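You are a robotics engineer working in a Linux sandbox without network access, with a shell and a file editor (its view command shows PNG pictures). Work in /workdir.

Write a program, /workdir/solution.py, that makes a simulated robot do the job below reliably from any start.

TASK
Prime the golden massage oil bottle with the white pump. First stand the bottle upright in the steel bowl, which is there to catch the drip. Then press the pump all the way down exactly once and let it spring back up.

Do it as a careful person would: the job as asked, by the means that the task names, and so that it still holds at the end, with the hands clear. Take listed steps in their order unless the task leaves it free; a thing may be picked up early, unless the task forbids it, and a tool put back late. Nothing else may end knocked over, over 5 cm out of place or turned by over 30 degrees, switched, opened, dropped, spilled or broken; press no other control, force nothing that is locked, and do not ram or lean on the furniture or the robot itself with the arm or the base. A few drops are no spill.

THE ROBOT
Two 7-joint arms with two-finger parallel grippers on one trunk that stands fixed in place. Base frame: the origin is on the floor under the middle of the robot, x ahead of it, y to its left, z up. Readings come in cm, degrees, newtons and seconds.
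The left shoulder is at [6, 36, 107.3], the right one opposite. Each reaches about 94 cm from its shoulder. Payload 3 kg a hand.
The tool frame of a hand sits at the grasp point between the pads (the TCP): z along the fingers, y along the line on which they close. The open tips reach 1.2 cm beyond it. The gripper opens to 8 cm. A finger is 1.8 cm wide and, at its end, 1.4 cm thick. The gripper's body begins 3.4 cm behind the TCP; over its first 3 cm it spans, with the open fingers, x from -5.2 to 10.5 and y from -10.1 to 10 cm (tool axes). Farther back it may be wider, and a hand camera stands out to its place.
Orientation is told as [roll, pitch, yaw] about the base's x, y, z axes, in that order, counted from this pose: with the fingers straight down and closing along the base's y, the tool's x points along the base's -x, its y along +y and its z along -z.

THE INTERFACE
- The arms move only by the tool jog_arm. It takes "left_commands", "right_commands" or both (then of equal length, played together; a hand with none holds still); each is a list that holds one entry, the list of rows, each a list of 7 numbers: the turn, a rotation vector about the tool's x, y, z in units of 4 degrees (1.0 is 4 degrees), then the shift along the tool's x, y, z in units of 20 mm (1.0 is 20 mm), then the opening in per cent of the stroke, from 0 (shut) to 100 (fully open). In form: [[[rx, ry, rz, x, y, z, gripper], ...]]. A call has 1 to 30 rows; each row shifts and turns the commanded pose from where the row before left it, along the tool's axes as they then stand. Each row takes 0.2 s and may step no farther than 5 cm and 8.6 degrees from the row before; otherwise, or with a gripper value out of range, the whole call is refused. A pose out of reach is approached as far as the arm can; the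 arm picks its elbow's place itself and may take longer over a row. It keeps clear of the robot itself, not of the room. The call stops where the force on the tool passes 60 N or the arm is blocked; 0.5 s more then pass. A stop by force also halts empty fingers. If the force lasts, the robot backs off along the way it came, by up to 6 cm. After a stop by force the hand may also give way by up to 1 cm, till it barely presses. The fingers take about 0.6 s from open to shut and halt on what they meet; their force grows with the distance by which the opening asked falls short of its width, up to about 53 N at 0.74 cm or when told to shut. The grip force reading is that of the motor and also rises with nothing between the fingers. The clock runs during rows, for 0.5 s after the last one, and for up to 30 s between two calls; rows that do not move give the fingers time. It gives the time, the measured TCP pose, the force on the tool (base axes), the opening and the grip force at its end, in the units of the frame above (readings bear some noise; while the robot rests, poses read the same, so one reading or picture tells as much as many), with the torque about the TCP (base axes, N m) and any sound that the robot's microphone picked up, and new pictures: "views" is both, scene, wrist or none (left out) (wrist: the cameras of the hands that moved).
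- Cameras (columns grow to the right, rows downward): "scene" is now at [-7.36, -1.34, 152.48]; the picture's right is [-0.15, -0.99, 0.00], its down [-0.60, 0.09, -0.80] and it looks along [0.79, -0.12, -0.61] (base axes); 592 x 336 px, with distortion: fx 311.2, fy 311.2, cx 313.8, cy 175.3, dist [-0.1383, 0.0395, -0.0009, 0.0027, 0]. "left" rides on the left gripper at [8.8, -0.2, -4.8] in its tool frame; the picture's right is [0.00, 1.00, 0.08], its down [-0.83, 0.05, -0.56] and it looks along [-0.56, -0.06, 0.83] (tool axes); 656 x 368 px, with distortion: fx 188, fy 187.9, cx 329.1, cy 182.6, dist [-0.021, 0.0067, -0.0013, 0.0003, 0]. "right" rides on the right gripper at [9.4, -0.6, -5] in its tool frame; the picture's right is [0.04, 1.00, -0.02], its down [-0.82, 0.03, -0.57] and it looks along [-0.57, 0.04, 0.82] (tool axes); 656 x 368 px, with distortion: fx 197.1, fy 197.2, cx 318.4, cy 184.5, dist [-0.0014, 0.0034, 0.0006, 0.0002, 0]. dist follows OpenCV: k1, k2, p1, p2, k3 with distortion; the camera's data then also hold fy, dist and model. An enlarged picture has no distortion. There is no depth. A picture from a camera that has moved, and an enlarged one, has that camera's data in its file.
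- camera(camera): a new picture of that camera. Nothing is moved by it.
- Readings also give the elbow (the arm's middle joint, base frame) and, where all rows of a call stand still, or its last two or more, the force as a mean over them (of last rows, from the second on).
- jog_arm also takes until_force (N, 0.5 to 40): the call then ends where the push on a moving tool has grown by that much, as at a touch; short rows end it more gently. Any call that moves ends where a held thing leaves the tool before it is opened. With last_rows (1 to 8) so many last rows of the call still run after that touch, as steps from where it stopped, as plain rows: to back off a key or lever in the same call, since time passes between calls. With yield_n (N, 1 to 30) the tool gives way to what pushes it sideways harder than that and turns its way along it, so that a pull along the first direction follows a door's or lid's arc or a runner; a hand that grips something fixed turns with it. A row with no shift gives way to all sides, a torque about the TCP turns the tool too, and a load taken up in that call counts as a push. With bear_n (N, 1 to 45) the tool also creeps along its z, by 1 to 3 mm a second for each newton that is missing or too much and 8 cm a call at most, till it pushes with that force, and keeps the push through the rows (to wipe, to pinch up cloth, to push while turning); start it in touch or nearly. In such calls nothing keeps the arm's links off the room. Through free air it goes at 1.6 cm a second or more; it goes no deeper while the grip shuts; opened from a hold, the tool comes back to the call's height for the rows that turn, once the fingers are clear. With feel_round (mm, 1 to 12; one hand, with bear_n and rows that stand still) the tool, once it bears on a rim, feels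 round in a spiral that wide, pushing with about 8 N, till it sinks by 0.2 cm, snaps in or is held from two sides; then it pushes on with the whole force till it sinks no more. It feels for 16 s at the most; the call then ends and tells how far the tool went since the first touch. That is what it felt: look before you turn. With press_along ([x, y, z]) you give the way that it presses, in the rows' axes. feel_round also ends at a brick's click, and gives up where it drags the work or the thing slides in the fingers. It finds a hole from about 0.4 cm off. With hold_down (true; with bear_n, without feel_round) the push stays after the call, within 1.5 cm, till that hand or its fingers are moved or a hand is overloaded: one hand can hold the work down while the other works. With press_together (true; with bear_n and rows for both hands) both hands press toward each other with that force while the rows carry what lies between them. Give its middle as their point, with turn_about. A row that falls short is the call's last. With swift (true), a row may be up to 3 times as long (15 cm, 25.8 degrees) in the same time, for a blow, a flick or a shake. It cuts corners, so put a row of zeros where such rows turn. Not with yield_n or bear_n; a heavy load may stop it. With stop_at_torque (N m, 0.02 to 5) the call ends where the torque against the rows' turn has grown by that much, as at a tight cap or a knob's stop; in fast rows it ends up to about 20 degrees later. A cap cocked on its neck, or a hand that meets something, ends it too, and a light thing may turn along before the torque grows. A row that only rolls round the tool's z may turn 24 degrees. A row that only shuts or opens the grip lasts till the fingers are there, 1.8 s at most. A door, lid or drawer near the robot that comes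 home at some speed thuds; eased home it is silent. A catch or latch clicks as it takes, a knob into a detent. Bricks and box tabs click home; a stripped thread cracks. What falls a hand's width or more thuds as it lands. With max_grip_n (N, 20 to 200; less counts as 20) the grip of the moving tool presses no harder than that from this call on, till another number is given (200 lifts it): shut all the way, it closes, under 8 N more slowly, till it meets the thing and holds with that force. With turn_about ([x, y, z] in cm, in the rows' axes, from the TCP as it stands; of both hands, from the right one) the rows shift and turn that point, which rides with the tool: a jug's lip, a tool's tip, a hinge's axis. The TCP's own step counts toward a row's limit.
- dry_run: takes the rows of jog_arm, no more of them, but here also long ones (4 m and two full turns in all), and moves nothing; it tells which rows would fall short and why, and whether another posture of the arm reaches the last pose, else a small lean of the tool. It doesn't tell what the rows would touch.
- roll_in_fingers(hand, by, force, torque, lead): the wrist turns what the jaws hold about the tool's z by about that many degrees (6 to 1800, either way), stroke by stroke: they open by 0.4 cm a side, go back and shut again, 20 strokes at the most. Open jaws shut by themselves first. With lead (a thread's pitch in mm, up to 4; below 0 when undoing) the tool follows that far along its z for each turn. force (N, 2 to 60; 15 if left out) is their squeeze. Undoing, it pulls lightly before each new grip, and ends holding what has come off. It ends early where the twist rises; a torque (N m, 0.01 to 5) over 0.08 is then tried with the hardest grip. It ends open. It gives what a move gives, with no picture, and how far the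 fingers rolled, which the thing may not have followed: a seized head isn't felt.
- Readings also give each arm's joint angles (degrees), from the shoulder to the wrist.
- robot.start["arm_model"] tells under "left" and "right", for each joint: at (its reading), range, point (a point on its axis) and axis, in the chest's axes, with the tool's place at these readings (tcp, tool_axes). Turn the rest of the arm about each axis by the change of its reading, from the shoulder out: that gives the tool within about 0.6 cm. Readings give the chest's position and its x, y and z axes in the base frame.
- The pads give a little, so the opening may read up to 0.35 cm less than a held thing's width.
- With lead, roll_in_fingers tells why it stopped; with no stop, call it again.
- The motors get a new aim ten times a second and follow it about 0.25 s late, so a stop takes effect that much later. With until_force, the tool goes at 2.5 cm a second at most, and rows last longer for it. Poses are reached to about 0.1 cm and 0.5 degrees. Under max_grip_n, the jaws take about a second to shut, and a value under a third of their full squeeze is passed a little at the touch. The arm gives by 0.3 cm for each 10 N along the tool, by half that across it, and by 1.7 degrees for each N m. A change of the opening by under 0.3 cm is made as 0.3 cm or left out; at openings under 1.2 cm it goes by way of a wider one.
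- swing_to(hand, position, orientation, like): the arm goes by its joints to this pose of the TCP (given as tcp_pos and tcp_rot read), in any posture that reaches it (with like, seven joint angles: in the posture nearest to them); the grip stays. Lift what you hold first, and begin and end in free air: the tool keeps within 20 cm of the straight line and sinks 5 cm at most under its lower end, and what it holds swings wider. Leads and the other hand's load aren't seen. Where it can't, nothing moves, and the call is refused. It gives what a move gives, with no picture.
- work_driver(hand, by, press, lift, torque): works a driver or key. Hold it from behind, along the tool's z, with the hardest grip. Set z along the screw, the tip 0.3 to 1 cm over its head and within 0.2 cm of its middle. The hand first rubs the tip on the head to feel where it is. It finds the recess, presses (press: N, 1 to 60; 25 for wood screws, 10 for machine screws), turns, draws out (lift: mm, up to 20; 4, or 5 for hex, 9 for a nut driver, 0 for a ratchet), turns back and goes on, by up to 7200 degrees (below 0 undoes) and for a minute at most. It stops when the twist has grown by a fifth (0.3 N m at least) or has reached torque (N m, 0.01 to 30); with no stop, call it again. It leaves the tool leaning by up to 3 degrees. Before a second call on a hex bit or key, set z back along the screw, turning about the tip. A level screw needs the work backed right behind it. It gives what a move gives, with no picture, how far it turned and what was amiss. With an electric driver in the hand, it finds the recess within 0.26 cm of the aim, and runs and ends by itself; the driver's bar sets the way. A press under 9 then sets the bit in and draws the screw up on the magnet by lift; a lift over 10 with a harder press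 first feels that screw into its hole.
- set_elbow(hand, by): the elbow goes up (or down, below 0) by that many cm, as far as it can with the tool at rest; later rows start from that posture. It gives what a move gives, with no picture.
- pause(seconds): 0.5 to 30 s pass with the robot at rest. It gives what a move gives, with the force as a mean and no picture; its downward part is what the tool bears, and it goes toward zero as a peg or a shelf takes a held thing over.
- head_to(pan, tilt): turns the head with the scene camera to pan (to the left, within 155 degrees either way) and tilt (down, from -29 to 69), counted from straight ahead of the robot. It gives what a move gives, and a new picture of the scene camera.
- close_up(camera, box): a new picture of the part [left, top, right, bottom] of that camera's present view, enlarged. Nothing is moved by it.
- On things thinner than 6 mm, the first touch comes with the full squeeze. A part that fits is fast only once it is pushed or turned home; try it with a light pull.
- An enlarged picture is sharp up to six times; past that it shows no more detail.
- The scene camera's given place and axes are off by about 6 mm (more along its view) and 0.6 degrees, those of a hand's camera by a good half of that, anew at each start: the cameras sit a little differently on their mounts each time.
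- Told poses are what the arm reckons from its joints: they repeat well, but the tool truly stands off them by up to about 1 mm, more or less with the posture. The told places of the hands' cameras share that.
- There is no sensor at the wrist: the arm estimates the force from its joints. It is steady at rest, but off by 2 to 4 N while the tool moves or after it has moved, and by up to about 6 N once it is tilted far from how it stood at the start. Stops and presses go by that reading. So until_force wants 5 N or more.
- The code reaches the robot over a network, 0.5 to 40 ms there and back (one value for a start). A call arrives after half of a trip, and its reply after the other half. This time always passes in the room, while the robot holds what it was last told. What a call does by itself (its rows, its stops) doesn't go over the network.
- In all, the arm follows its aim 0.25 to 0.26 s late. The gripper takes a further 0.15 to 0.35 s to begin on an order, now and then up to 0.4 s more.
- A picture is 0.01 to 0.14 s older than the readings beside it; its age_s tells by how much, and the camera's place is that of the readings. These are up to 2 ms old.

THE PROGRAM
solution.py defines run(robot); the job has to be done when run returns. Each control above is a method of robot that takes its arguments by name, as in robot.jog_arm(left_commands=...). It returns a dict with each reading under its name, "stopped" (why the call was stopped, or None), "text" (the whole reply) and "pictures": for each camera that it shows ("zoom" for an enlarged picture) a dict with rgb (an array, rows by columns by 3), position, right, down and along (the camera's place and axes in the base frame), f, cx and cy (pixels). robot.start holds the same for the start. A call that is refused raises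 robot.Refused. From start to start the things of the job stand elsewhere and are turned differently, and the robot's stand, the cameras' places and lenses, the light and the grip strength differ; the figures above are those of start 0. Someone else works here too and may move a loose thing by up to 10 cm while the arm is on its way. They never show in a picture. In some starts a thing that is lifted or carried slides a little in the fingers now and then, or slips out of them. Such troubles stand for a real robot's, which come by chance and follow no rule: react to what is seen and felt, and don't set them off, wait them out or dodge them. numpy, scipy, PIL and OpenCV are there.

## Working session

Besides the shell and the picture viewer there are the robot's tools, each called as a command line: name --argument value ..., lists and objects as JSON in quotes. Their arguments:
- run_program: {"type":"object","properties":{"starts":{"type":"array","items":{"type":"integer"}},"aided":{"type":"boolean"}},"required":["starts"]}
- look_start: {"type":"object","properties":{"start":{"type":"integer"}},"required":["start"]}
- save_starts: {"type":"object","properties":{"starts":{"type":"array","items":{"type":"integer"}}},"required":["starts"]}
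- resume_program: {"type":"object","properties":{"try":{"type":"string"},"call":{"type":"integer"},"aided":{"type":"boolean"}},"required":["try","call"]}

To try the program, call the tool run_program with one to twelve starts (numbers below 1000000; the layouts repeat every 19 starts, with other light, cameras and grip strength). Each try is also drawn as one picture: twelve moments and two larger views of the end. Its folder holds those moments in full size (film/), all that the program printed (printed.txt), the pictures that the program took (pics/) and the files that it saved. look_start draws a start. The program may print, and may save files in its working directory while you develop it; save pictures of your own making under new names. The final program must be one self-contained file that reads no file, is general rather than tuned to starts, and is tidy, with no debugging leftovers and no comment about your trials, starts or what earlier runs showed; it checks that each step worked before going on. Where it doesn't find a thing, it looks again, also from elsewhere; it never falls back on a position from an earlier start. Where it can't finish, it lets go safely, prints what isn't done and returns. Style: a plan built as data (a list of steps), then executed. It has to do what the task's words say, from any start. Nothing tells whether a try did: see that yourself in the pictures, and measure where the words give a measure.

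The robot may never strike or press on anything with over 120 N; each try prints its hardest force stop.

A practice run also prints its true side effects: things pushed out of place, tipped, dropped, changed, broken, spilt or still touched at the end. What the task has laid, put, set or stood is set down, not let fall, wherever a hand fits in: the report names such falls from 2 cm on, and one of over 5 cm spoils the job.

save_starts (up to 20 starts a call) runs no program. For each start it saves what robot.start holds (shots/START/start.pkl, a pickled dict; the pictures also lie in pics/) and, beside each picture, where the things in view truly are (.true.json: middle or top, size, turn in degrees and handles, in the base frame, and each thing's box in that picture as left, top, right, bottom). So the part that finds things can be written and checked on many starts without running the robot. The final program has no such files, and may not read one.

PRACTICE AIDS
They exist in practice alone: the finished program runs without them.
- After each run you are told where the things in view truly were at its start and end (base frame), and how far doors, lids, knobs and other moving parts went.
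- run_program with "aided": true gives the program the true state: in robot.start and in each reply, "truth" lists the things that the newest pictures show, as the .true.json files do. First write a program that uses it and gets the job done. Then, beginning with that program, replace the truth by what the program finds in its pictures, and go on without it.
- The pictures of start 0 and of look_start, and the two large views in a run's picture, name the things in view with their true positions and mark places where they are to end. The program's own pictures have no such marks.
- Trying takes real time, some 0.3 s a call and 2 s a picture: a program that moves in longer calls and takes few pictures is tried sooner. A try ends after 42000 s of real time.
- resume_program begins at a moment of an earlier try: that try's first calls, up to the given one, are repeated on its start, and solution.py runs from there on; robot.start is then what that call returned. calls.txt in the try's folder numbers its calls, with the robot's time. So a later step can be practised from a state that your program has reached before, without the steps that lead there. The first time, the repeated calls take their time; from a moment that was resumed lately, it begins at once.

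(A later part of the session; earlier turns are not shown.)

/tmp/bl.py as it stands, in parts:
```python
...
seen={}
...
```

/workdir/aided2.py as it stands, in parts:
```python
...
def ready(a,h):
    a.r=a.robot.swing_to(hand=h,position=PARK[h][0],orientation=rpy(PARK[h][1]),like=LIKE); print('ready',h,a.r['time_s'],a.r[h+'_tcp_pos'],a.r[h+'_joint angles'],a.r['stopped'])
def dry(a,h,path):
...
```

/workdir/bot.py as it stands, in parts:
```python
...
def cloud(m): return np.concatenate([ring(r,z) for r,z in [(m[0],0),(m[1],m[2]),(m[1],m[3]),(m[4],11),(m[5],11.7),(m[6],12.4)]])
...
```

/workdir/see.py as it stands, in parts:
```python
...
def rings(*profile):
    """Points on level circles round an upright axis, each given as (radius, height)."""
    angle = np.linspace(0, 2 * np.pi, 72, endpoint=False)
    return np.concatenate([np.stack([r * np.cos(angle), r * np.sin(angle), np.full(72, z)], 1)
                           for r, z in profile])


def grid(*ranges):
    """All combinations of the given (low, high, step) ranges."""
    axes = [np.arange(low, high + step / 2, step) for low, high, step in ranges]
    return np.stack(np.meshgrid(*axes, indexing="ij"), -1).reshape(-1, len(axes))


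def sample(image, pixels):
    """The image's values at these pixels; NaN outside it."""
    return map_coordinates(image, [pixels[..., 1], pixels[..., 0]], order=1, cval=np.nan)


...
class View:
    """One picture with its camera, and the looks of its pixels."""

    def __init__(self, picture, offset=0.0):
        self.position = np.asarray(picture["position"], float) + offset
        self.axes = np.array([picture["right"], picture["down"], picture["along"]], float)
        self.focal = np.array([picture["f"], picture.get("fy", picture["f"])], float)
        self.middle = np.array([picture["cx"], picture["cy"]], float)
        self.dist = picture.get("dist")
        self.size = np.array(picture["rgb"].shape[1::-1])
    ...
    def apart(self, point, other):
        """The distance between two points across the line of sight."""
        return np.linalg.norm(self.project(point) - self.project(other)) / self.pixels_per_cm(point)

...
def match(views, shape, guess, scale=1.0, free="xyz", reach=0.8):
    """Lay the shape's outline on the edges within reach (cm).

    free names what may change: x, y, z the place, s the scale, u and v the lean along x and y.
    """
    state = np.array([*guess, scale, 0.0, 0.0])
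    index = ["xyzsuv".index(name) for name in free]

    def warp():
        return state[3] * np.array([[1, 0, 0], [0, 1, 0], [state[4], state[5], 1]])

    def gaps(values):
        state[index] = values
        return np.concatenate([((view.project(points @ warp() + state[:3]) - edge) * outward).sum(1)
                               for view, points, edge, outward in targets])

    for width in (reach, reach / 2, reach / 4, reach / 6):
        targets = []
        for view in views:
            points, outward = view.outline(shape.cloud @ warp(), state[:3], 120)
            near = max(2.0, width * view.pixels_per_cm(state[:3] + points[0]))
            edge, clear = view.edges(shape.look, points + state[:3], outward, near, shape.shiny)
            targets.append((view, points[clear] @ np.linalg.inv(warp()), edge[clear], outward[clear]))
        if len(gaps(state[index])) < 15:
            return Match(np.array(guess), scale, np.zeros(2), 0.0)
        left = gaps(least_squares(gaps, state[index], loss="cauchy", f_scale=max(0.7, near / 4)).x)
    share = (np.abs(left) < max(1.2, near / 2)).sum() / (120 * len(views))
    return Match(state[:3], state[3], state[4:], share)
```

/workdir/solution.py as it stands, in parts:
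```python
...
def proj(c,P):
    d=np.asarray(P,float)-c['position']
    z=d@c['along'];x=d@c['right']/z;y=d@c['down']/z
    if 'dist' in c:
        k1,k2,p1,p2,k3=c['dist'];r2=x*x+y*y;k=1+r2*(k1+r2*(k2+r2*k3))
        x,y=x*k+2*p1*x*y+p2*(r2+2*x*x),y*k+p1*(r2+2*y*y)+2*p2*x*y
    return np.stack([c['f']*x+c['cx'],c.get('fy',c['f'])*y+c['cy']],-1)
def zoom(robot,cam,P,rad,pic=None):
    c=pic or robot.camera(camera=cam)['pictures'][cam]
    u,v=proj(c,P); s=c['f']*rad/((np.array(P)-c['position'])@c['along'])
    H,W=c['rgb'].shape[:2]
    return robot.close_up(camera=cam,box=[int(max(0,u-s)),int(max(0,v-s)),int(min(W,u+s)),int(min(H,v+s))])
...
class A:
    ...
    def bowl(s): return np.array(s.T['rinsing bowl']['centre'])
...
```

```bash
cd /workdir && cat > main.py <<'E'
"""Stand the golden pump bottle in the steel bowl, then press its pump all the way down once.

The bottle is too wide for the jaws, so it is carried by the stem of its pump, with the pump's head
resting behind the pads. Things are found by laying their outlines on the edges in the pictures.
Units are cm, degrees and newtons.
"""
from dataclasses import dataclass, replace
from itertools import cycle, product
from typing import Callable

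import cv2
import numpy as np
from scipy.ndimage import gaussian_filter1d, map_coordinates
from scipy.optimize import least_squares
from scipy.spatial.transform import Rotation

UP = np.array([0.0, 0.0, 1.0])

# Heights above the foot of the bottle or the bowl.
HEAD_TOP = 17.9
NOZZLE_LEVEL = 17.3
GRIP_LEVEL = 15.4
SHOULDER_LEVEL = 10.6
RIM_LEVEL = 7.1
FLOOR_LEVEL = 0.5

STROKE = 1.3  # travel of the pump
FLOOR_PLAY = 1.4  # how far off the bowl's middle the bottle may stand
FAR, NEAR = 21.0, 12.0  # heights of a hand's camera over the pump for looking
OPEN, AJAR, LOOSE, SHUT = 100, 66, 26, 0  # per cent of the jaws' stroke
FINGERTIP = np.array([-0.9, 0.0, 1.2])  # lowest edge of the leaning fingers, tool axes
PRESS_LIMIT = 50.0
MIN_EDGE = 0.03

ARM_BASES = {"left": np.array([6.0, 36.0, 107.3]), "right": np.array([6.0, -36.0, 107.3])}
REST_POSES = {"left": ([50, 42, 125], -20, 45), "right": ([50, -42, 125], 20, 45)}  # place, azimuth, tilt
REST_POSTURE = [-135, 61, 135, 143, -38, 45, -180]
WORK_POSTURE = [-20, 40, 55, 90, -40, 40, -165]
GAZES = [(0, 35), (-18, 40), (18, 40), (0, 25)]  # pan, tilt
WORK_AREA = ((42, -56), (106, 56))
COUNTER_LEVELS = np.arange(75, 106, 5)


class Setback(Exception):
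    """A step did not work out."""


# ---------------------------------------------------------------- shapes

def rings(*profile):
    """Points on level circles round an upright axis, each given as (radius, height)."""
    angle = np.linspace(0, 2 * np.pi, 72, endpoint=False)
    return np.concatenate([np.stack([r * np.cos(angle), r * np.sin(angle), np.full(72, z)], 1)
                           for r, z in profile])


def grid(*ranges):
    """All combinations of the given (low, high, step) ranges."""
    axes = [np.arange(low, high + step / 2, step) for low, high, step in ranges]
    return np.stack(np.meshgrid(*axes, indexing="ij"), -1).reshape(-1, len(axes))


def level_distance(point, other):
    return np.hypot(*(point - other)[:2])


@dataclass(frozen=True)
class Shape:
    """A convex part of a thing, and the look that is stronger inside it (either way, if it is shiny)."""
    cloud: np.ndarray
    look: str
    shiny: bool = False


BODY = Shape(rings((3.8, 0), (3.9, 0.2), (3.9, SHOULDER_LEVEL), (3.8, 11), (3.25, 11.7), (1.8, 12.4)), "gold")
HANGING_BODY = Shape(BODY.cloud - GRIP_LEVEL * UP, "glow")
HEAD = Shape(rings((1.586, 16.8), (1.586, 17.6)), "pale")
RIM = Shape(rings((8.3, RIM_LEVEL)), "dark", shiny=True)
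FLOOR = Shape(rings((5.0, FLOOR_LEVEL)), "dark", shiny=True)

# The edges of one pad of the open jaws as its hand's camera sees them, tool axes.
PAD_EDGES = np.array([
    [(0.786, 4.837, 0.992), (0.786, 4.1, 0.992)],
    [(0.5, 4.0, 1.2), (-0.4, 4.0, 1.2)],
    [(-0.942, 4.0, 0.0), (-0.942, 4.0, -0.487)],
    [(-0.786, 4.1, -0.587), (-0.786, 4.737, -0.587)],
    [(-0.536, 4.754, -0.587), (0.586, 4.754, -0.587)],
    [(0.786, 4.937, -0.437), (0.786, 4.937, 0.742)],
])


# ---------------------------------------------------------------- seeing

def sample(image, pixels):
    """The image's values at these pixels; NaN outside it."""
    return map_coordinates(image, [pixels[..., 1], pixels[..., 0]], order=1, cval=np.nan)


class View:
    """One picture with its camera, and the looks of its pixels."""

    def __init__(self, picture, offset=0.0):
        self.offset = offset
        self.position = np.asarray(picture["position"], float) + offset
        self.axes = np.array([picture["right"], picture["down"], picture["along"]], float)
        self.focal = np.array([picture["f"], picture.get("fy", picture["f"])], float)
        self.middle = np.array([picture["cx"], picture["cy"]], float)
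        self.dist = picture.get("dist")
        self.size = np.array(picture["rgb"].shape[1::-1])
        rgb = cv2.GaussianBlur(picture["rgb"].astype(np.float32), (0, 0), 0.8) + 12.0
        yellow = rgb[..., :2].min(2) - rgb[..., 2]
        gold = yellow / rgb[..., :2].max(2)
        light = np.log(rgb).mean(2)
        self.looks = {"gold": gold, "pale": -gold, "light": light, "dark": -light,
                      "glow": np.sqrt(np.maximum(yellow + 25, 1)) / 12}

    def project(self, points):
        local = (np.asarray(points, float) - self.position) @ self.axes.T
        depth = np.maximum(local[..., 2], 1e-3)
        x, y = np.clip(local[..., 0] / depth, -3, 3), np.clip(local[..., 1] / depth, -3, 3)
        if self.dist is not None:
            k1, k2, p1, p2, k3 = self.dist
            r2 = x * x + y * y
            gain = 1 + r2 * (k1 + r2 * (k2 + r2 * k3))
            x, y = (x * gain + 2 * p1 * x * y + p2 * (r2 + 2 * x * x),
                    y * gain + 2 * p2 * x * y + p1 * (r2 + 2 * y * y))
        return np.stack([x, y], -1) * self.focal + self.middle

    def pixels_per_cm(self, point):
        return self.focal[0] / max((point - self.position) @ self.axes[2], 1.0)

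    def apart(self, point, other):
        """The distance between two points across the line of sight."""
        return np.linalg.norm(self.project(point) - self.project(other)) / self.pixels_per_cm(point)

    def normals(self, points, tangents):
        along = self.project(points + 0.01 * tangents) - self.project(points)
        along /= np.linalg.norm(along, axis=-1, keepdims=True) + 1e-12
        return np.stack([-along[..., 1], along[..., 0]], -1)

    def outline(self, cloud, place, count):
        """Evenly spread points of the cloud's outline, and their outward directions in the picture."""
        pixels = self.project(cloud + place)
        hull = cv2.convexHull(pixels.astype(np.float32), clockwise=True, returnPoints=False).ravel()
        hull = np.append(hull, hull[0])
        run = np.append(0, np.cumsum(np.linalg.norm(np.diff(pixels[hull], axis=0), axis=1) + 1e-9))
        at = (np.arange(count) + 0.5) / count * run[-1]
        side = np.searchsorted(run, at) - 1
        tangents = cloud[hull[side + 1]] - cloud[hull[side]]
        points = cloud[hull[side]] + tangents * ((at - run[side]) / np.diff(run)[side])[:, None]
        return points, self.normals(points + place, tangents)

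    def edges(self, look, points, outward, reach, either_way=False):
        """The edge within reach (pixels) of each outline point, and whether it is a clear one."""
        pixels = self.project(points)
        steps = np.arange(-reach - 2, reach + 2.01, 0.5)
        profile = sample(self.looks[look], pixels[:, None] + steps[:, None] * outward[:, None])
        drop = np.nan_to_num(-2 * gaussian_filter1d(profile, 1.5, axis=1, order=1))
        if either_way:
            drop = np.abs(drop)
        best = np.argmax((drop * np.exp(-0.35 * (steps / reach) ** 2))[:, 3:-3], 1) + 3
        before, peak, after = (drop[np.arange(len(best)), best + i] for i in (-1, 0, 1))
        between = np.clip(0.5 * (before - after) / np.minimum(before - 2 * peak + after, -1e-9), -1, 1)
        return pixels + (steps[best] + 0.5 * between)[:, None] * outward, peak > MIN_EDGE


def enlarge(robot, camera, view, point, radius):
    """A close-up of what lies within radius of a point in the camera's present view."""
    half = max(12, radius * view.pixels_per_cm(point))
    middle = np.clip(view.project(point), 0, view.size)
    box = [*np.maximum(middle - half, 0), *np.minimum(middle + half, view.size)]
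    reply = robot.close_up(camera=camera, box=[int(value) for value in box])
    return View(reply["pictures"]["zoom"], view.offset)


def seek(view, shape, area, levels, keep=3):
    """The places in an area (two corners) where edges run along the shape's outline, best first."""
    low, high = np.asarray(area, float)
    middle = np.append((low + high) / 2, np.mean(levels)) + shape.cloud.mean(0)
    blur = max(0.1, 0.2 * view.pixels_per_cm(middle) - 0.5)
    rise = np.gradient(cv2.GaussianBlur(view.looks[shape.look], (0, 0), blur) * np.hypot(1, blur))
    down, right = rise / np.maximum(np.hypot(*rise), 2 * MIN_EDGE)
    shifts = grid((-2, 1.5, 0.5), (-2, 1.5, 0.5), (0, 0, 1))
    found = []
    for (x, y), level in product(grid((low[0], high[0], 4), (low[1], high[1], 4)), levels):
        cell = np.array([x, y, level])
        points, outward = view.outline(shape.cloud, cell, 48)
        pixels = view.project(points + cell + shifts[:, None])
        a, b = sample(right, pixels), sample(down, pixels)
        across, along = a * outward[:, 0] + b * outward[:, 1], a * outward[:, 1] - b * outward[:, 0]
        across = np.abs(across) if shape.shiny else -across
        score = np.nan_to_num(np.clip(across - 2 * np.abs(along), 0, 1)).mean(1)
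        found.append((score.max(), cell + shifts[score.argmax()]))
    places = []
    for _, place in sorted(found, key=lambda entry: -entry[0]):
        if len(places) < keep and all(view.apart(place, other) > 4 for other in places):
            places.append(place)
    return places


def around(place, span):
    return place[:2] - span, place[:2] + span


@dataclass
class Match:
    """A shape laid on pictures: its place, its size against the model, its lean, the share of its outline seen."""
    place: np.ndarray
    scale: float
    lean: np.ndarray
    share: float


def match(views, shape, guess, scale=1.0, free="xyz", reach=0.8):
    """Lay the shape's outline on the edges within reach (cm).

    free names what may change: x, y and z the place, s the scale, u and v the lean along x and y.
    """
    state = np.array([*guess, scale, 0.0, 0.0])
    index = ["xyzsuv".index(name) for name in free]

    def warp():
        return max(state[3], 0.1) * np.array([[1, 0, 0], [0, 1, 0], [state[4], state[5], 1]])

    def gaps(values):
        state[index] = values
        return np.concatenate([((view.project(points @ warp() + state[:3]) - edge) * outward).sum(1)
                               for view, points, edge, outward in targets])

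    for width in (reach, reach / 2, reach / 4, reach / 6):
        targets = []
        for view in views:
            points, outward = view.outline(shape.cloud @ warp(), state[:3], 120)
            near = np.clip(width * view.pixels_per_cm(state[:3] + points[0]), 2, 40)
            edge, clear = view.edges(shape.look, points + state[:3], outward, near, shape.shiny)
            targets.append((view, points[clear] @ np.linalg.inv(warp()), edge[clear], outward[clear]))
        if len(gaps(state[index])) < 15:
            return Match(np.array(guess), scale, np.zeros(2), 0.0)
        left = gaps(least_squares(gaps, state[index], loss="cauchy", f_scale=max(0.7, near / 4)).x)
    share = (np.abs(left) < max(1.2, near / 2)).sum() / (120 * len(views))
    return Match(state[:3], state[3], state[4:], share)


def best(matches):
    return max(matches, key=lambda found: found.share)


def match_body(views, guess, scale, free="xyz"):
    """The body stands out by its colour on the counter and by its brightness in the mirroring bowl."""
    return best(match(views, replace(BODY, look=look), guess, scale, free) for look in ("gold", "glow", "light"))


def match_pads(view, tcp, axes):
    """How far a hand's camera is off its told place (tool axes), judged by the pads, and the share of them seen."""
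    edges = np.concatenate([PAD_EDGES, PAD_EDGES[:, ::-1] * [1, -1, 1]])
    points = np.concatenate([np.linspace(first, last, 8) for first, last in edges])
    tangents = np.repeat(edges[:, 1] - edges[:, 0], 8, axis=0) @ axes.T

    def placed(offset):
        return (points - offset) @ axes.T + tcp

    offsets = grid(*[(-1.875, 1.875, 0.125)] * 3)
    pixels = view.project(placed(offsets[:, None]))
    gap = 0.12 * view.pixels_per_cm(tcp) * view.normals(placed(0), tangents)
    contrast = sample(view.looks["dark"], pixels - gap) - sample(view.looks["dark"], pixels + gap)
    offset = offsets[np.clip(np.nan_to_num(contrast), -0.2, 0.35).mean(1).argmax()]
    for reach in (6, 4, 3, 2):
        outward = view.normals(placed(offset), tangents)
        edge, clear = view.edges("dark", placed(offset), outward, reach)
        fit = least_squares(lambda trial: ((view.project(placed(trial)) - edge) * outward).sum(1) * clear,
                            offset, loss="soft_l1", f_scale=0.5)
        offset = fit.x
    return offset, np.mean(clear & (np.abs(fit.fun) < 1.5))


def nozzle_bearing(view, foot, scale):
    """The direction of the nozzle: seen from above, it is the one pale stripe across the golden shoulder."""
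    points = rings(*[(radius, NOZZLE_LEVEL) for radius in (1.85, 2.0, 2.15, 2.3)]) * scale + foot
    gold = sample(view.looks["gold"], view.project(points)).reshape(4, -1).mean(0)
    stripe = gaussian_filter1d(np.nan_to_num(np.median(gold) - gold), 2, mode="wrap")
    if stripe.max() < 0.05:
        raise Setback("the nozzle is not seen")
    return 360.0 * stripe.argmax() / len(stripe)


# ---------------------------------------------------------------- moving

def tool_axes(azimuth, tilt):
    """The tool's axes (columns) with the camera on top and the fingers leaning forward towards azimuth."""
    return Rotation.from_euler("yz", [-tilt, azimuth], degrees=True).as_matrix() @ np.diag([1.0, -1.0, -1.0])


class Arm:
    """One arm with its jaws and its camera. A move that is stopped or falls short raises Setback."""

    ZERO_POSE = np.diag([-1.0, 1.0, -1.0])

    def __init__(self, robot, side):
        self.robot, self.side = robot, side
        self.reading = robot.start
        self.opening = OPEN
        self.resting = False
        self.lens = self.axes.T @ (robot.start["pictures"][side]["position"] - self.position)
        self.lens_error, self.pads_seen = np.zeros(3), 0.0

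    @property
    def position(self):
        return np.array(self.reading[f"{self.side}_tcp_pos"])

    @property
    def axes(self):
        angles = self.reading[f"{self.side}_tcp_rot"]
        return Rotation.from_euler("xyz", angles, degrees=True).as_matrix() @ self.ZERO_POSE

    @property
    def width(self):
        return self.reading[f"{self.side}_width"]

    def bearing(self, point):
        x, y, _ = point - ARM_BASES[self.side]
        return np.degrees(np.arctan2(y, x))

    def stretch(self, position, axes):
        """The distance from the shoulder to the wrist in that pose; the arm is straight at about 72."""
        wrist = position - 20.7 * axes[:, 2] - ARM_BASES[self.side]
        along = wrist @ axes[:, 2]
        return np.hypot(along, np.linalg.norm(wrist - along * axes[:, 2]) - 8.8)

    def looking_from(self, point, axes):
        """The pose that puts the camera at this point."""
        return point - axes @ (self.lens + self.lens_error), axes

    def rows(self, path, step, turn):
        position, axes, rows = self.position, self.axes, []
        for next_position, next_axes in path:
            shift = next_position - position
            twist = Rotation.from_matrix(axes.T @ next_axes).as_rotvec(degrees=True)
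            count = int(np.ceil(max(1, np.linalg.norm(shift) / step, np.linalg.norm(twist) / turn)))
            for done in range(count):
                now = axes @ Rotation.from_rotvec(twist * done / count, degrees=True).as_matrix()
                rows.append([*(twist / count / 4), *(now.T @ shift / count / 2)])
            position, axes = next_position, next_axes
        return rows

    def commands(self, rows):
        return {f"{self.side}_commands": [[[*map(float, row), self.opening] for row in rows]]}

    def jog(self, rows, **options):
        self.resting = False
        self.reading = self.robot.jog_arm(**self.commands(rows), **options)

    def reaches(self, path):
        reply = self.robot.dry_run(**self.commands(self.rows(path, step=30, turn=45)))
        return "every row is in reach" in reply["text"]

    def move(self, position, axes, step=2.5, **options):
        rows = self.rows([(position, axes)], step, turn=5)
        for first in range(0, len(rows), 30):
            self.jog(rows[first:first + 30], **options)
            if self.reading["stopped"]:
                break
        self.check_arrival(position)

    def swing(self, position, axes, posture):
        angles = Rotation.from_matrix(axes @ self.ZERO_POSE).as_euler("xyz", degrees=True)
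        self.reading = self.robot.swing_to(hand=self.side, position=[float(value) for value in position],
                                           orientation=angles.tolist(), like=posture)
        self.resting = False
        self.check_arrival(position)

    def check_arrival(self, position):
        if self.reading["stopped"]:
            raise Setback(f"the {self.side} arm was stopped on its way")
        if np.linalg.norm(self.position - position) > 0.7:
            raise Setback(f"the {self.side} arm fell short")

    def rise(self, height):
        """Go straight up or down by that much, then return the upward force on the tool at rest."""
        count = int(np.ceil(abs(height))) or 1
        self.jog([[0, 0, 0, *(self.axes.T @ UP * height / count / 2)]] * count + [[0] * 6] * 4)
        return self.reading[f"{self.side}_wrist_force"][2]

    def set_jaws(self, opening):
        self.opening = opening
        self.jog([[0] * 6] * 3)

    def rest(self):
        if not self.resting:
            place, azimuth, tilt = REST_POSES[self.side]
            self.swing(place, tool_axes(azimuth, tilt), REST_POSTURE)
            self.resting = True

    def view(self):
        return View(self.robot.camera(camera=self.side)["pictures"][self.side], self.axes @ self.lens_error)

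    def close_view(self, view, point, radius):
        return enlarge(self.robot, self.side, view, point, radius)

    def calibrate(self):
        """Find the camera's true place on the hand from where it sees the open pads."""
        if self.pads_seen < 0.75:
            view = self.close_view(self.view(), self.position, 4.6)
            error, share = match_pads(view, self.position, self.axes)
            if share > self.pads_seen:
                self.lens_error, self.pads_seen = self.lens_error + error, share
            DBG('pads',self.side,self.lens_error,share)


@dataclass(frozen=True)
class Stance:
    """Which arm works, and which way its fingers point at the bottle."""
    arm: Arm
    azimuth: float
    tilt: float

    @property
    def axes(self):
        return tool_axes(self.azimuth, self.tilt)

    def axes_at(self, point):
        """The same tilt, turned so that the arm reaches straight towards a point."""
        return tool_axes(self.arm.bearing(point), self.tilt)

    def awkwardness(self, nozzle):
        """How near the nozzle comes to the hand. It may point away, or back between steep fingers."""
        off = abs((nozzle - self.azimuth + 180) % 360 - 180)
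        if off <= min(20 + self.tilt, 60):
            return (off / 25) ** 2
        if off >= 165 and self.tilt <= 22:
            return ((180 - off) / 10) ** 2
        return np.inf


# ---------------------------------------------------------------- the job

class Job:
    """What is known of the bottle and the bowl, and the steps. A step that fails its check raises Setback."""

    def __init__(self, robot):
        self.robot = robot
        self.arms = [Arm(robot, side) for side in ARM_BASES]
        self.gazes = cycle(GAZES)
        self.stance = None
        self.head = None  # middle of the top of the pump
        self.nozzle = None  # its bearing
        self.scale = 1.0  # of the bottle
        self.bowl = None  # a Match
        self.holding = False
        self.pressed = False

    @property
    def arm(self):
        return self.stance.arm

    @property
    def foot(self):
        return self.head - HEAD_TOP * self.scale * UP

    @property
    def grip(self):
        """Where the tool holds the standing bottle."""
        return self.foot + GRIP_LEVEL * self.scale * UP

    @property
    def seat(self):
        """Where the tool is when the held bottle stands in the middle of the bowl."""
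        return self.bowl.place + (FLOOR_LEVEL + GRIP_LEVEL * self.scale) * UP

    @property
    def clearance(self):
        return (RIM_LEVEL * self.bowl.scale + 2.2) * UP

    def stances(self, nozzle):
        """The ways to work on the bottle, handiest first."""
        rated = []
        for arm, turn, tilt in product(self.arms, range(-60, 61, 5), range(22, 47, 6)):
            stance = Stance(arm, arm.bearing(self.head) + turn, tilt)
            stretch = max(arm.stretch(self.grip + self.clearance, stance.axes),
                          arm.stretch(self.seat + self.clearance, stance.axes_at(self.seat)))
            cost = max(0, stretch - 68) ** 2 + (turn / 15) ** 2 + ((tilt - 28) / 10) ** 2 + arm.resting
            rated.append((cost + (stretch / 50 if nozzle is None else stance.awkwardness(nozzle)), stance))
        return [stance for cost, stance in sorted(rated, key=lambda entry: entry[0]) if np.isfinite(cost)]

    def take_stance(self, nozzle):
        """Bring a hand's camera over the bottle, in a stance from which the whole way to the bowl is in reach."""
        for stance in self.stances(nozzle)[:15]:
            arm, axes, turned = stance.arm, stance.axes, stance.axes_at(self.seat)
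            for other in self.arms:
                if other is not arm:
                    other.rest()
            self.stance = stance
            try:
                arm.swing(*arm.looking_from(self.head + FAR * UP, axes), WORK_POSTURE)
            except self.robot.Refused:
                DBG('refused',arm.side,stance.azimuth,stance.tilt)
                continue
            way = [arm.looking_from(self.head + NEAR * UP, axes), (self.grip, axes),
                   (self.grip + self.clearance, axes), (self.seat + self.clearance, turned), (self.seat, turned)]
            DBG('stance',arm.side,stance.azimuth,stance.tilt,nozzle,arm.reading[arm.side+'_joint angles'])
            if nozzle is None or arm.reaches(way):
                return
        raise Setback("no hand reaches the pump's stem past its nozzle")

    def centre_on_pump(self, axes):
        """Bring the camera straight over the bottle and find its pump; return the close-up."""
        arm = self.arm
        for _ in range(4):
            arm.move(*arm.looking_from(self.head + FAR * UP, axes))
            view = arm.view()
            body = best(match_body([view], place, self.scale)
                        for look in ("gold", "light")
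                        for place in seek(view, replace(BODY, look=look), around(self.foot, 12), [self.foot[2]], 1))
            DBG('centre',body.place,body.share)
            if body.share < 0.4 or abs(body.place[2] - self.foot[2]) > 5:
                raise Setback("the bottle does not stand where it was")
            self.head = body.place + HEAD_TOP * self.scale * UP
            if level_distance(self.head, view.position) < 1.5:
                return self.measure_pump(view)
        raise Setback("the bottle does not keep still")

    def measure_pump(self, view):
        """Find the pump's head exactly, in a close-up of this view from above; return the close-up."""
        close = self.arm.close_view(view, self.foot + SHOULDER_LEVEL * UP, 5.5)
        head = match([close], HEAD, self.foot, self.scale)
        DBG('pump',head.place+HEAD_TOP*self.scale*UP,head.share)
        if head.share < 0.6 or np.linalg.norm(head.place - self.foot) > 2:
            raise Setback("the white pump is not seen on top of the bottle")
        self.head = head.place + HEAD_TOP * self.scale * UP
        return close

    def check_bottle_unmoved(self):
        body = match_body([self.arm.view()], self.foot, self.scale, free="xy")
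        DBG('unmoved',self.arm.position-self.head,body.place-self.foot,body.share)
        if body.share < 0.25 or level_distance(body.place, self.foot) > 0.7:
            raise Setback("the bottle has been moved")

    def check_held(self):
        if not 0.6 < self.arm.width < 1.5:
            self.holding = False
            raise Setback("the pump's stem is not between the pads")

    def follow_bowl(self, view):
        """Find the bowl's rim anew in a hand's view; return how far it is from where it was."""
        old = self.bowl.place
        guesses = [old, *seek(view, RIM, around(old, 12), [old[2]], 2)]
        rim = best(match([view], RIM, guess, self.bowl.scale, free="xy") for guess in guesses)
        DBG('rim',rim.place,rim.share)
        if rim.share < 0.33:
            raise Setback("the bowl is not seen from the hand")
        self.bowl = rim
        return level_distance(rim.place, old)

    def let_go(self, level):
        """Lower the held bottle till it stands, at about this level of the tool, and take the hand off it."""
        arm = self.arm
        arm.rise(level + 1.1 - arm.position[2])
        hanging = np.mean([arm.rise(-0.15) for _ in range(2)])
        for _ in range(12):
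            borne = arm.rise(-0.15) - hanging
            DBG('down',arm.position[2]-level,borne)
            if borne > 3.5:
                break
        arm.set_jaws(LOOSE)
        self.holding = False
        borne = arm.rise(np.clip(level - 0.1 - arm.position[2], -0.7, 0.0)) - hanging
        DBG('loose',arm.position[2]-level,borne)
        arm.set_jaws(OPEN)
        arm.move(arm.position - 7 * arm.axes[:, 2], arm.axes, step=1.0)

    def make_safe(self):
        """Put a held bottle back where it stood, and bring the hand up into free air."""
        if self.stance is None or self.arm.resting:
            return
        arm = self.arm
        if self.holding and arm.width > 0.6:
            if level_distance(arm.position, self.grip) > 1:
                arm.rise((self.grip + self.clearance - arm.position)[2])
                arm.move(self.grip + self.clearance, self.stance.axes, step=1.5)
            self.let_go(self.grip[2])
        self.holding = False
        if arm.opening == SHUT:
            arm.set_jaws(AJAR)
        arm.rise(max(0.0, self.head[2] + 10 - arm.position[2]))
        arm.set_jaws(OPEN)

    # The steps of the plan.

    def survey(self):
        for arm in self.arms:
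            arm.rest()
        pan, tilt = next(self.gazes)
        view = View(self.robot.head_to(pan=pan, tilt=tilt)["pictures"]["scene"])

        def find(name, shape, levels, free):
            for place in seek(view, shape, WORK_AREA, levels):
                close = enlarge(self.robot, "scene", view, place + 6 * UP, 13)
                found = match([close], shape, place, free=free)
                DBG(name,found.place,found.scale,found.share)
                if found.share > 0.42 and abs(found.scale - 1) < 0.15:
                    return found
            raise Setback(f"the {name} is not seen standing on the counter")

        self.head = find("bottle", BODY, COUNTER_LEVELS, "xyz").place + HEAD_TOP * self.scale * UP
        self.bowl = find("bowl", RIM, [self.foot[2]], "xys")

    def find_nozzle(self):
        self.take_stance(None)
        self.arm.calibrate()
        close = self.centre_on_pump(self.stance.axes)
        self.nozzle = nozzle_bearing(close, self.foot, self.scale)

    def measure_bowl(self):
        self.take_stance(self.nozzle)
        arm = self.arm
        above = np.append(self.bowl.place[:2], self.head[2] + 17)
        arm.move(*arm.looking_from(above, self.stance.axes_at(above)))
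        arm.calibrate()
        view = arm.view()
        self.follow_bowl(view)
        if level_distance(self.foot, self.bowl.place) > 8:
            self.bowl.place[2] = self.foot[2]
        rim = match([view], RIM, self.bowl.place, self.bowl.scale, free="xys")
        floor = match([view], FLOOR, rim.place, rim.scale, free="xys")
        DBG('bowl',rim.place,rim.scale,rim.share,floor.place,floor.scale,floor.share)
        if rim.share < 0.4 or floor.share < 0.25 or level_distance(rim.place, floor.place) > 1:
            raise Setback("no empty bowl is seen from above")
        self.bowl = rim

    def measure_bottle(self):
        arm, axes = self.arm, self.stance.axes
        planned = self.head
        arm.swing(*arm.looking_from(self.head + FAR * UP, axes), WORK_POSTURE)
        arm.calibrate()
        views = [self.centre_on_pump(axes)]
        if level_distance(self.head, planned) > 1.5:
            raise Setback("the bottle has been moved")
        for aside in (-1.4, 1.4):
            arm.move(*arm.looking_from(self.head + NEAR * UP + aside * axes[:, 1], axes))
            views.append(self.measure_pump(arm.view()))
        body = match_body(views, self.foot, self.scale, free="xyzs")
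        DBG('size',body.scale,body.share)
        if body.share > 0.5 and 0.015 < abs(body.scale - self.scale) < 0.12:
            self.scale = body.scale
            self.head = match(views[1:], HEAD, body.place, self.scale).place + HEAD_TOP * self.scale * UP
        if level_distance(self.foot, self.bowl.place) > 8:
            self.bowl.place[2] = self.foot[2]

    def grip_stem(self):
        arm, axes = self.arm, self.stance.axes
        arm.set_jaws(AJAR)
        for back in (6.5, 5, 4, 3, 2, 1, 0):
            arm.move(self.grip - back * axes[:, 2], axes, step=0.5, until_force=6)
            self.check_bottle_unmoved()
        arm.set_jaws(SHUT)
        DBG('shut',arm.position-self.grip,arm.width)
        self.check_held()
        self.holding = True

    def lift(self):
        self.arm.move(self.grip + UP, self.stance.axes, step=0.25)
        self.arm.move(self.grip + self.clearance, self.stance.axes, step=1.2)
        self.check_held()

    def stand_in_bowl(self):
        arm = self.arm
        for _ in range(4):
            axes = self.stance.axes_at(self.seat)
            arm.move(self.seat + self.clearance, axes, step=1.5)
            self.check_held()
            view = arm.view()
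            if self.follow_bowl(view) < 1:
                break
        else:
            raise Setback("the bowl does not keep still")
        hanging = match([view], HANGING_BODY, arm.position, self.scale, free="zuv")
        DBG('hang',hanging.place-arm.position,np.degrees(hanging.lean),hanging.share,arm.width)
        if hanging.share > 0.35 and 0.035 < np.linalg.norm(hanging.lean) < 0.2:
            axes = Rotation.from_rotvec(np.cross([*hanging.lean, 1], UP)).as_matrix() @ axes
        arm.move(self.seat + self.clearance, axes)
        arm.move(self.seat + 2.5 * UP, axes, step=0.5, until_force=7)
        self.check_held()
        if self.follow_bowl(arm.view()) > 1.5:
            raise Setback("the bowl has been moved")
        arm.move(self.seat + 1.5 * UP, axes, step=0.5)
        self.let_go(self.seat[2])
        self.head = self.seat + (HEAD_TOP - GRIP_LEVEL) * self.scale * UP

    def check_standing(self):
        arm, axes = self.arm, self.stance.axes_at(self.seat)
        self.centre_on_pump(axes)
        arm.move(*arm.looking_from(self.head + NEAR * UP, axes))
        view = arm.view()
        self.follow_bowl(view)
        body = match_body([self.measure_pump(view)], self.foot, self.scale, free="xy")
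        DBG('standing',self.foot-self.bowl.place,body.place-self.foot,body.share)
        if level_distance(self.foot, self.bowl.place) > FLOOR_PLAY or level_distance(body.place, self.foot) > 0.45:
            raise Setback("the bottle does not stand upright on the floor of the bowl")

    def press_pump(self):
        if self.pressed:
            return
        arm, axes = self.arm, self.stance.axes_at(self.seat)
        touch = self.head - axes @ FINGERTIP
        arm.move(touch + 2 * UP, axes, step=1.0)
        self.check_bottle_unmoved()
        arm.set_jaws(SHUT)
        arm.move(touch + 0.9 * UP, axes, step=0.5, until_force=6)
        idle = np.mean([arm.rise(-0.25) for _ in range(2)])
        depths, bottom = [-np.inf, -np.inf], False
        while not bottom and depths[-1] < STROKE + 0.7 and len(depths) < 30:
            push = arm.rise(-0.3) - idle
            depths.append(touch[2] - arm.position[2])
            DBG('press',depths[-1],push)
            firm = push > 10 and depths[-1] - depths[-3] < 0.07
            bottom = firm or push > PRESS_LIMIT or bool(arm.reading["stopped"])
        self.pressed = bottom and depths[-1] > 0.7 * STROKE
        arm.rise(0.3 * len(depths) + 2)
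        if not self.pressed:
            raise Setback("the pump was not felt to reach its stop")

    def check_sprung_back(self):
        arm, axes = self.arm, self.stance.axes_at(self.seat)
        before = self.head
        arm.move(*arm.looking_from(self.head + NEAR * UP, axes))
        arm.set_jaws(OPEN)
        self.measure_pump(arm.view())
        sunk, self.head = before[2] - self.head[2], np.append(self.head[:2], before[2])
        if sunk > 0.3:
            raise Setback("the pump is still down")
        if level_distance(self.head, self.bowl.place) > FLOOR_PLAY + 0.3:
            raise Setback("the bottle has left the middle of the bowl")

    def withdraw(self):
        self.make_safe()
        self.arm.rest()


@dataclass(frozen=True)
class Step:
    """One step of the plan, and the step to go back to after a setback."""
    what: str
    do: Callable
    back_to: Callable
    tries: int = 4


PLAN = [
    Step("find the bottle and the bowl", Job.survey, back_to=Job.survey),
    Step("see which way the nozzle points", Job.find_nozzle, back_to=Job.survey),
    Step("measure the bowl from above", Job.measure_bowl, back_to=Job.survey),
    Step("measure the bottle from above", Job.measure_bottle, back_to=Job.find_nozzle),
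    Step("grip the stem of the pump", Job.grip_stem, back_to=Job.find_nozzle, tries=6),
    Step("lift the bottle", Job.lift, back_to=Job.find_nozzle),
    Step("stand the bottle in the bowl", Job.stand_in_bowl, back_to=Job.survey),
    Step("check that the bottle stands upright in the bowl", Job.check_standing, back_to=Job.find_nozzle),
    Step("press the pump all the way down once", Job.press_pump, back_to=Job.check_standing, tries=2),
    Step("check that the pump has sprung back", Job.check_sprung_back, back_to=Job.check_sprung_back),
    Step("take the hand away", Job.withdraw, back_to=Job.withdraw),
]


def attempt(job, what, action):
    """Run an action; say so and return False if it does not work out."""
    try:
        action(job)
    except (Setback, job.robot.Refused) as trouble:
        print(f"Could not {what}: {trouble}.")
        return False
    return True


def run(robot):
    job = Job(robot)
    actions = [step.do for step in PLAN]
    failures = [0] * len(PLAN)
    index = 0
    while index < len(PLAN):
        step = PLAN[index]
        if attempt(job, step.what, step.do):
            index += 1
            continue
        failures[index] += 1
        safe = attempt(job, "free the hand", Job.make_safe)
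        if not safe or failures[index] >= step.tries:
            print("Not done: " + "; ".join(left.what for left in PLAN[index:]) + ".")
            return
        index = actions.index(step.back_to)
    print("Done: the bottle stands in the bowl, and its pump was pressed once and is up again.")
E
cat > devlog.py <<'E'


import pickle as _p
_OUT=[];_LOG=[];_T={}
def _f(a):
    if isinstance(a,(np.ndarray,list,tuple)): return '['+' '.join(_f(x) for x in a)+']'
    if isinstance(a,(float,np.floating)): return f'{a:.2f}' if not .9<a<1.1 else f'{a:.3f}'
    return str(a)
def DBG(*a): _OUT.append(' '.join(_f(x) for x in a))
_print=print
def print(*a): _OUT.append('>> '+' '.join(map(str,a))); _print(*a)
class _R:
    def __init__(s,r): s.r=r; s.start=r.start; s.Refused=r.Refused; s.n=0; s.last=None; s.rd=None
    def __getattr__(s,name):
        def call(**k):
            r=getattr(s.r,name)(**k); s.n+=1
            for t in r.get('truth',[]): _T[t['name']]=t
            if 'left_tcp_pos' in r: s.rd={a:b for a,b in r.items() if a not in('pictures','text','truth')}
            if r.get('stopped'): DBG('  stopped',s.n,name,r['stopped'][:110])
            for l in r['text'].split('\n'):
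                if 'heard' in l or 'out of reach' in l or name=='dry_run' and 'every row' not in r['text']: DBG('  text',s.n,name,l[:160])
            for c,p in (r.get('pictures') or {}).items():
                _LOG.append(dict(tag=str(s.n),cam=k.get('camera',c),zoom=c=='zoom',pic=p,T=dict(_T),r=s.rd))
            if _T and r.get('pictures'):
                try:
                    b=_T['massage oil bottle'];now=(b['centre'],b['tilt'],b['yaw']-90,_T['massage oil pump']['handles'][0],abs(_T['massage oil pump']['now']),_T['rinsing bowl']['centre'])
                    if now!=s.last: _OUT.append(f'  truth@{s.n} {now}'); s.last=now
                except KeyError: pass
            return r
        return call
_run=run; _attempt=attempt
def attempt(job,what,action):
    DBG('##',job.robot.n,what); return _attempt(job,what,action)
def run(robot):
    try: _run(_R(robot))
    finally:
        open('out.txt','w').write('\n'.join(_OUT)+'\n'); _p.dump(_LOG,open('log.pkl','wb'))
E
cat main.py devlog.py > solution.py; python -c "import solution"; df -h . | tail -1
```

```text
/dev/vda        252G  2.1G   80G   3% /
```

run_program --starts '[12,20]' --aided true

```text
start 12: the program ran to its end; ended at 281 s after 301 calls; force stops 0; side effects: none; picture: runs/010_start12/film.png
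truly, at the start (base frame, cm): massage oil bottle middle [70.6, 5.1, 98.8], turned 98.0 degrees; rinsing bowl middle [75.4, -9.4, 95.5], turned -89.0 degrees; massage oil pump middle [71.2, 5.2, 108.9], slid to -0.0 (shut 0.0, open 1.3); massage stone middle [69.4, -31.1, 93.3], turned 89.0 degrees; massage stone middle [68.9, -39.2, 93.5], turned 90.0 degrees
truly, at the end (base frame, cm): massage oil bottle middle [78.4, 6.6, 98.8], turned 99.0 degrees; rinsing bowl middle [75.4, -9.4, 95.5], turned -89.0 degrees; massage oil pump middle [79.0, 6.7, 108.9], slid to -0.0 (shut 0.0, open 1.3); measuring jug middle [77.8, 23.6, 99.2], turned -21.0 degrees; paraffin bath lid middle [101.7, -6.3, 105.6], turned to -0.0 degrees (shut 0.0, open 92.0); paraffin bath power switch middle [88.6, -10.5, 96.2], turned to -7.0 degrees (shut -7.0, open 7.0); oil bowl middle [92.8, 17.2, 93.8], turned 120.0 degrees; paraffin bath middle [100.3, -6.2, 98.5], turned -94.0 degrees; massage stone middle [68.0, -46.7, 93.4], turned 99.0 degrees; massage stone middle [68.9, -39.2, 93.5], turned 90.0 degrees; stone tray middle [68.3, -42.9, 92.7], turned 84.0 degrees; massage stone middle [67.1, -54.6, 93.5], turned 82.0 degrees; massage stone middle [69.4, -31.1, 93.3], turned 89.0 degrees; stone heater dial middle [80.3, -44.5, 96.0], turned to 0.0 degrees (shut 0.0, open 140.0)
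truly, parts that move: massage oil pump slides from 0 (shut) to 13 (open) mm: -0 at the start, -0 to -0 on the way, -0 at the end; stone heater dial turns from 0 (shut) to 140 (open) degrees: 0 at the start, 0 to 0 on the way, 0 at the end; paraffin bath power switch turns from -7 (shut) to 7 (open) degrees: -7 at the start, -7 to -7 on the way, -7 at the end; paraffin bath lid turns from 0 (shut) to 92 (open) degrees: -0 at the start, -0 to -0 on the way, -0 at the end
Could not grip the stem of the pump: the bottle has been moved.
Could not stand the bottle in the bowl: the bowl is not seen from the hand.
Could not grip the stem of the pump: the pump's stem is not between the pads.
Could not grip the stem of the pump: the pump's stem is not between the pads.
Could not grip the stem of the pump: the pump's stem is not between the pads.
Could not grip the stem of the pump: the pump's stem is not between the pads.
Could not measure the bowl from above: the bowl is not seen from the hand.
Could not grip the stem of the pump: the pump's stem is not between the pads.
Not done: grip the stem of the pump; lift the bottle; stand the bottle in the bowl; check that the bottle stands upright in the bowl; press the pump all the way down once; check that the pump has sprung back; take the hand away.

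start 20: the program ran to its end; ended at 123 s after 95 calls; force stops 0; side effects: none; picture: runs/010_start20/film.png
truly, at the start (base frame, cm): massage oil bottle middle [76.4, 2.1, 97.4], turned -76.0 degrees; rinsing bowl middle [62.8, -11.8, 94.0], turned -75.0 degrees; massage oil pump middle [75.7, 1.9, 107.4], slid to -0.0 (shut 0.0, open 1.3); measuring jug middle [62.4, 19.4, 97.8], turned -38.0 degrees
truly, at the end (base frame, cm): massage oil bottle middle [63.2, -11.4, 97.9], turned -74.0 degrees; rinsing bowl middle [62.8, -11.8, 94.0], turned -75.0 degrees; massage oil pump middle [62.5, -11.6, 107.9], slid to -0.0 (shut 0.0, open 1.3); measuring jug middle [62.4, 19.4, 97.8], turned -38.0 degrees; massage stone middle [65.9, -34.4, 91.8], turned 109.0 degrees; massage stone middle [68.0, -42.1, 92.0], turned 112.0 degrees; massage stone middle [69.9, -49.5, 91.9], turned 119.0 degrees; stone tray middle [68.9, -45.8, 91.2], turned 104.0 degrees; stone heater dial middle [79.0, -42.9, 94.5], turned to 0.0 degrees (shut 0.0, open 140.0); massage stone middle [71.7, -57.3, 92.0], turned 102.0 degrees
truly, parts that move: massage oil pump slides from 0 (shut) to 13 (open) mm: -0 at the start, -0 to 13 on the way, -0 at the end; stone heater dial turns from 0 (shut) to 140 (open) degrees: 0 at the start, 0 to 0 on the way, 0 at the end; paraffin bath lid turns from 0 (shut) to 92 (open) degrees: -0 at the start, -0 to -0 on the way, -0 at the end; paraffin bath power switch turns from -7 (shut) to 7 (open) degrees: -7 at the start, -7 to -7 on the way, -7 at the end
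Done: the bottle stands in the bowl, and its pump was pressed once and is up again.
```

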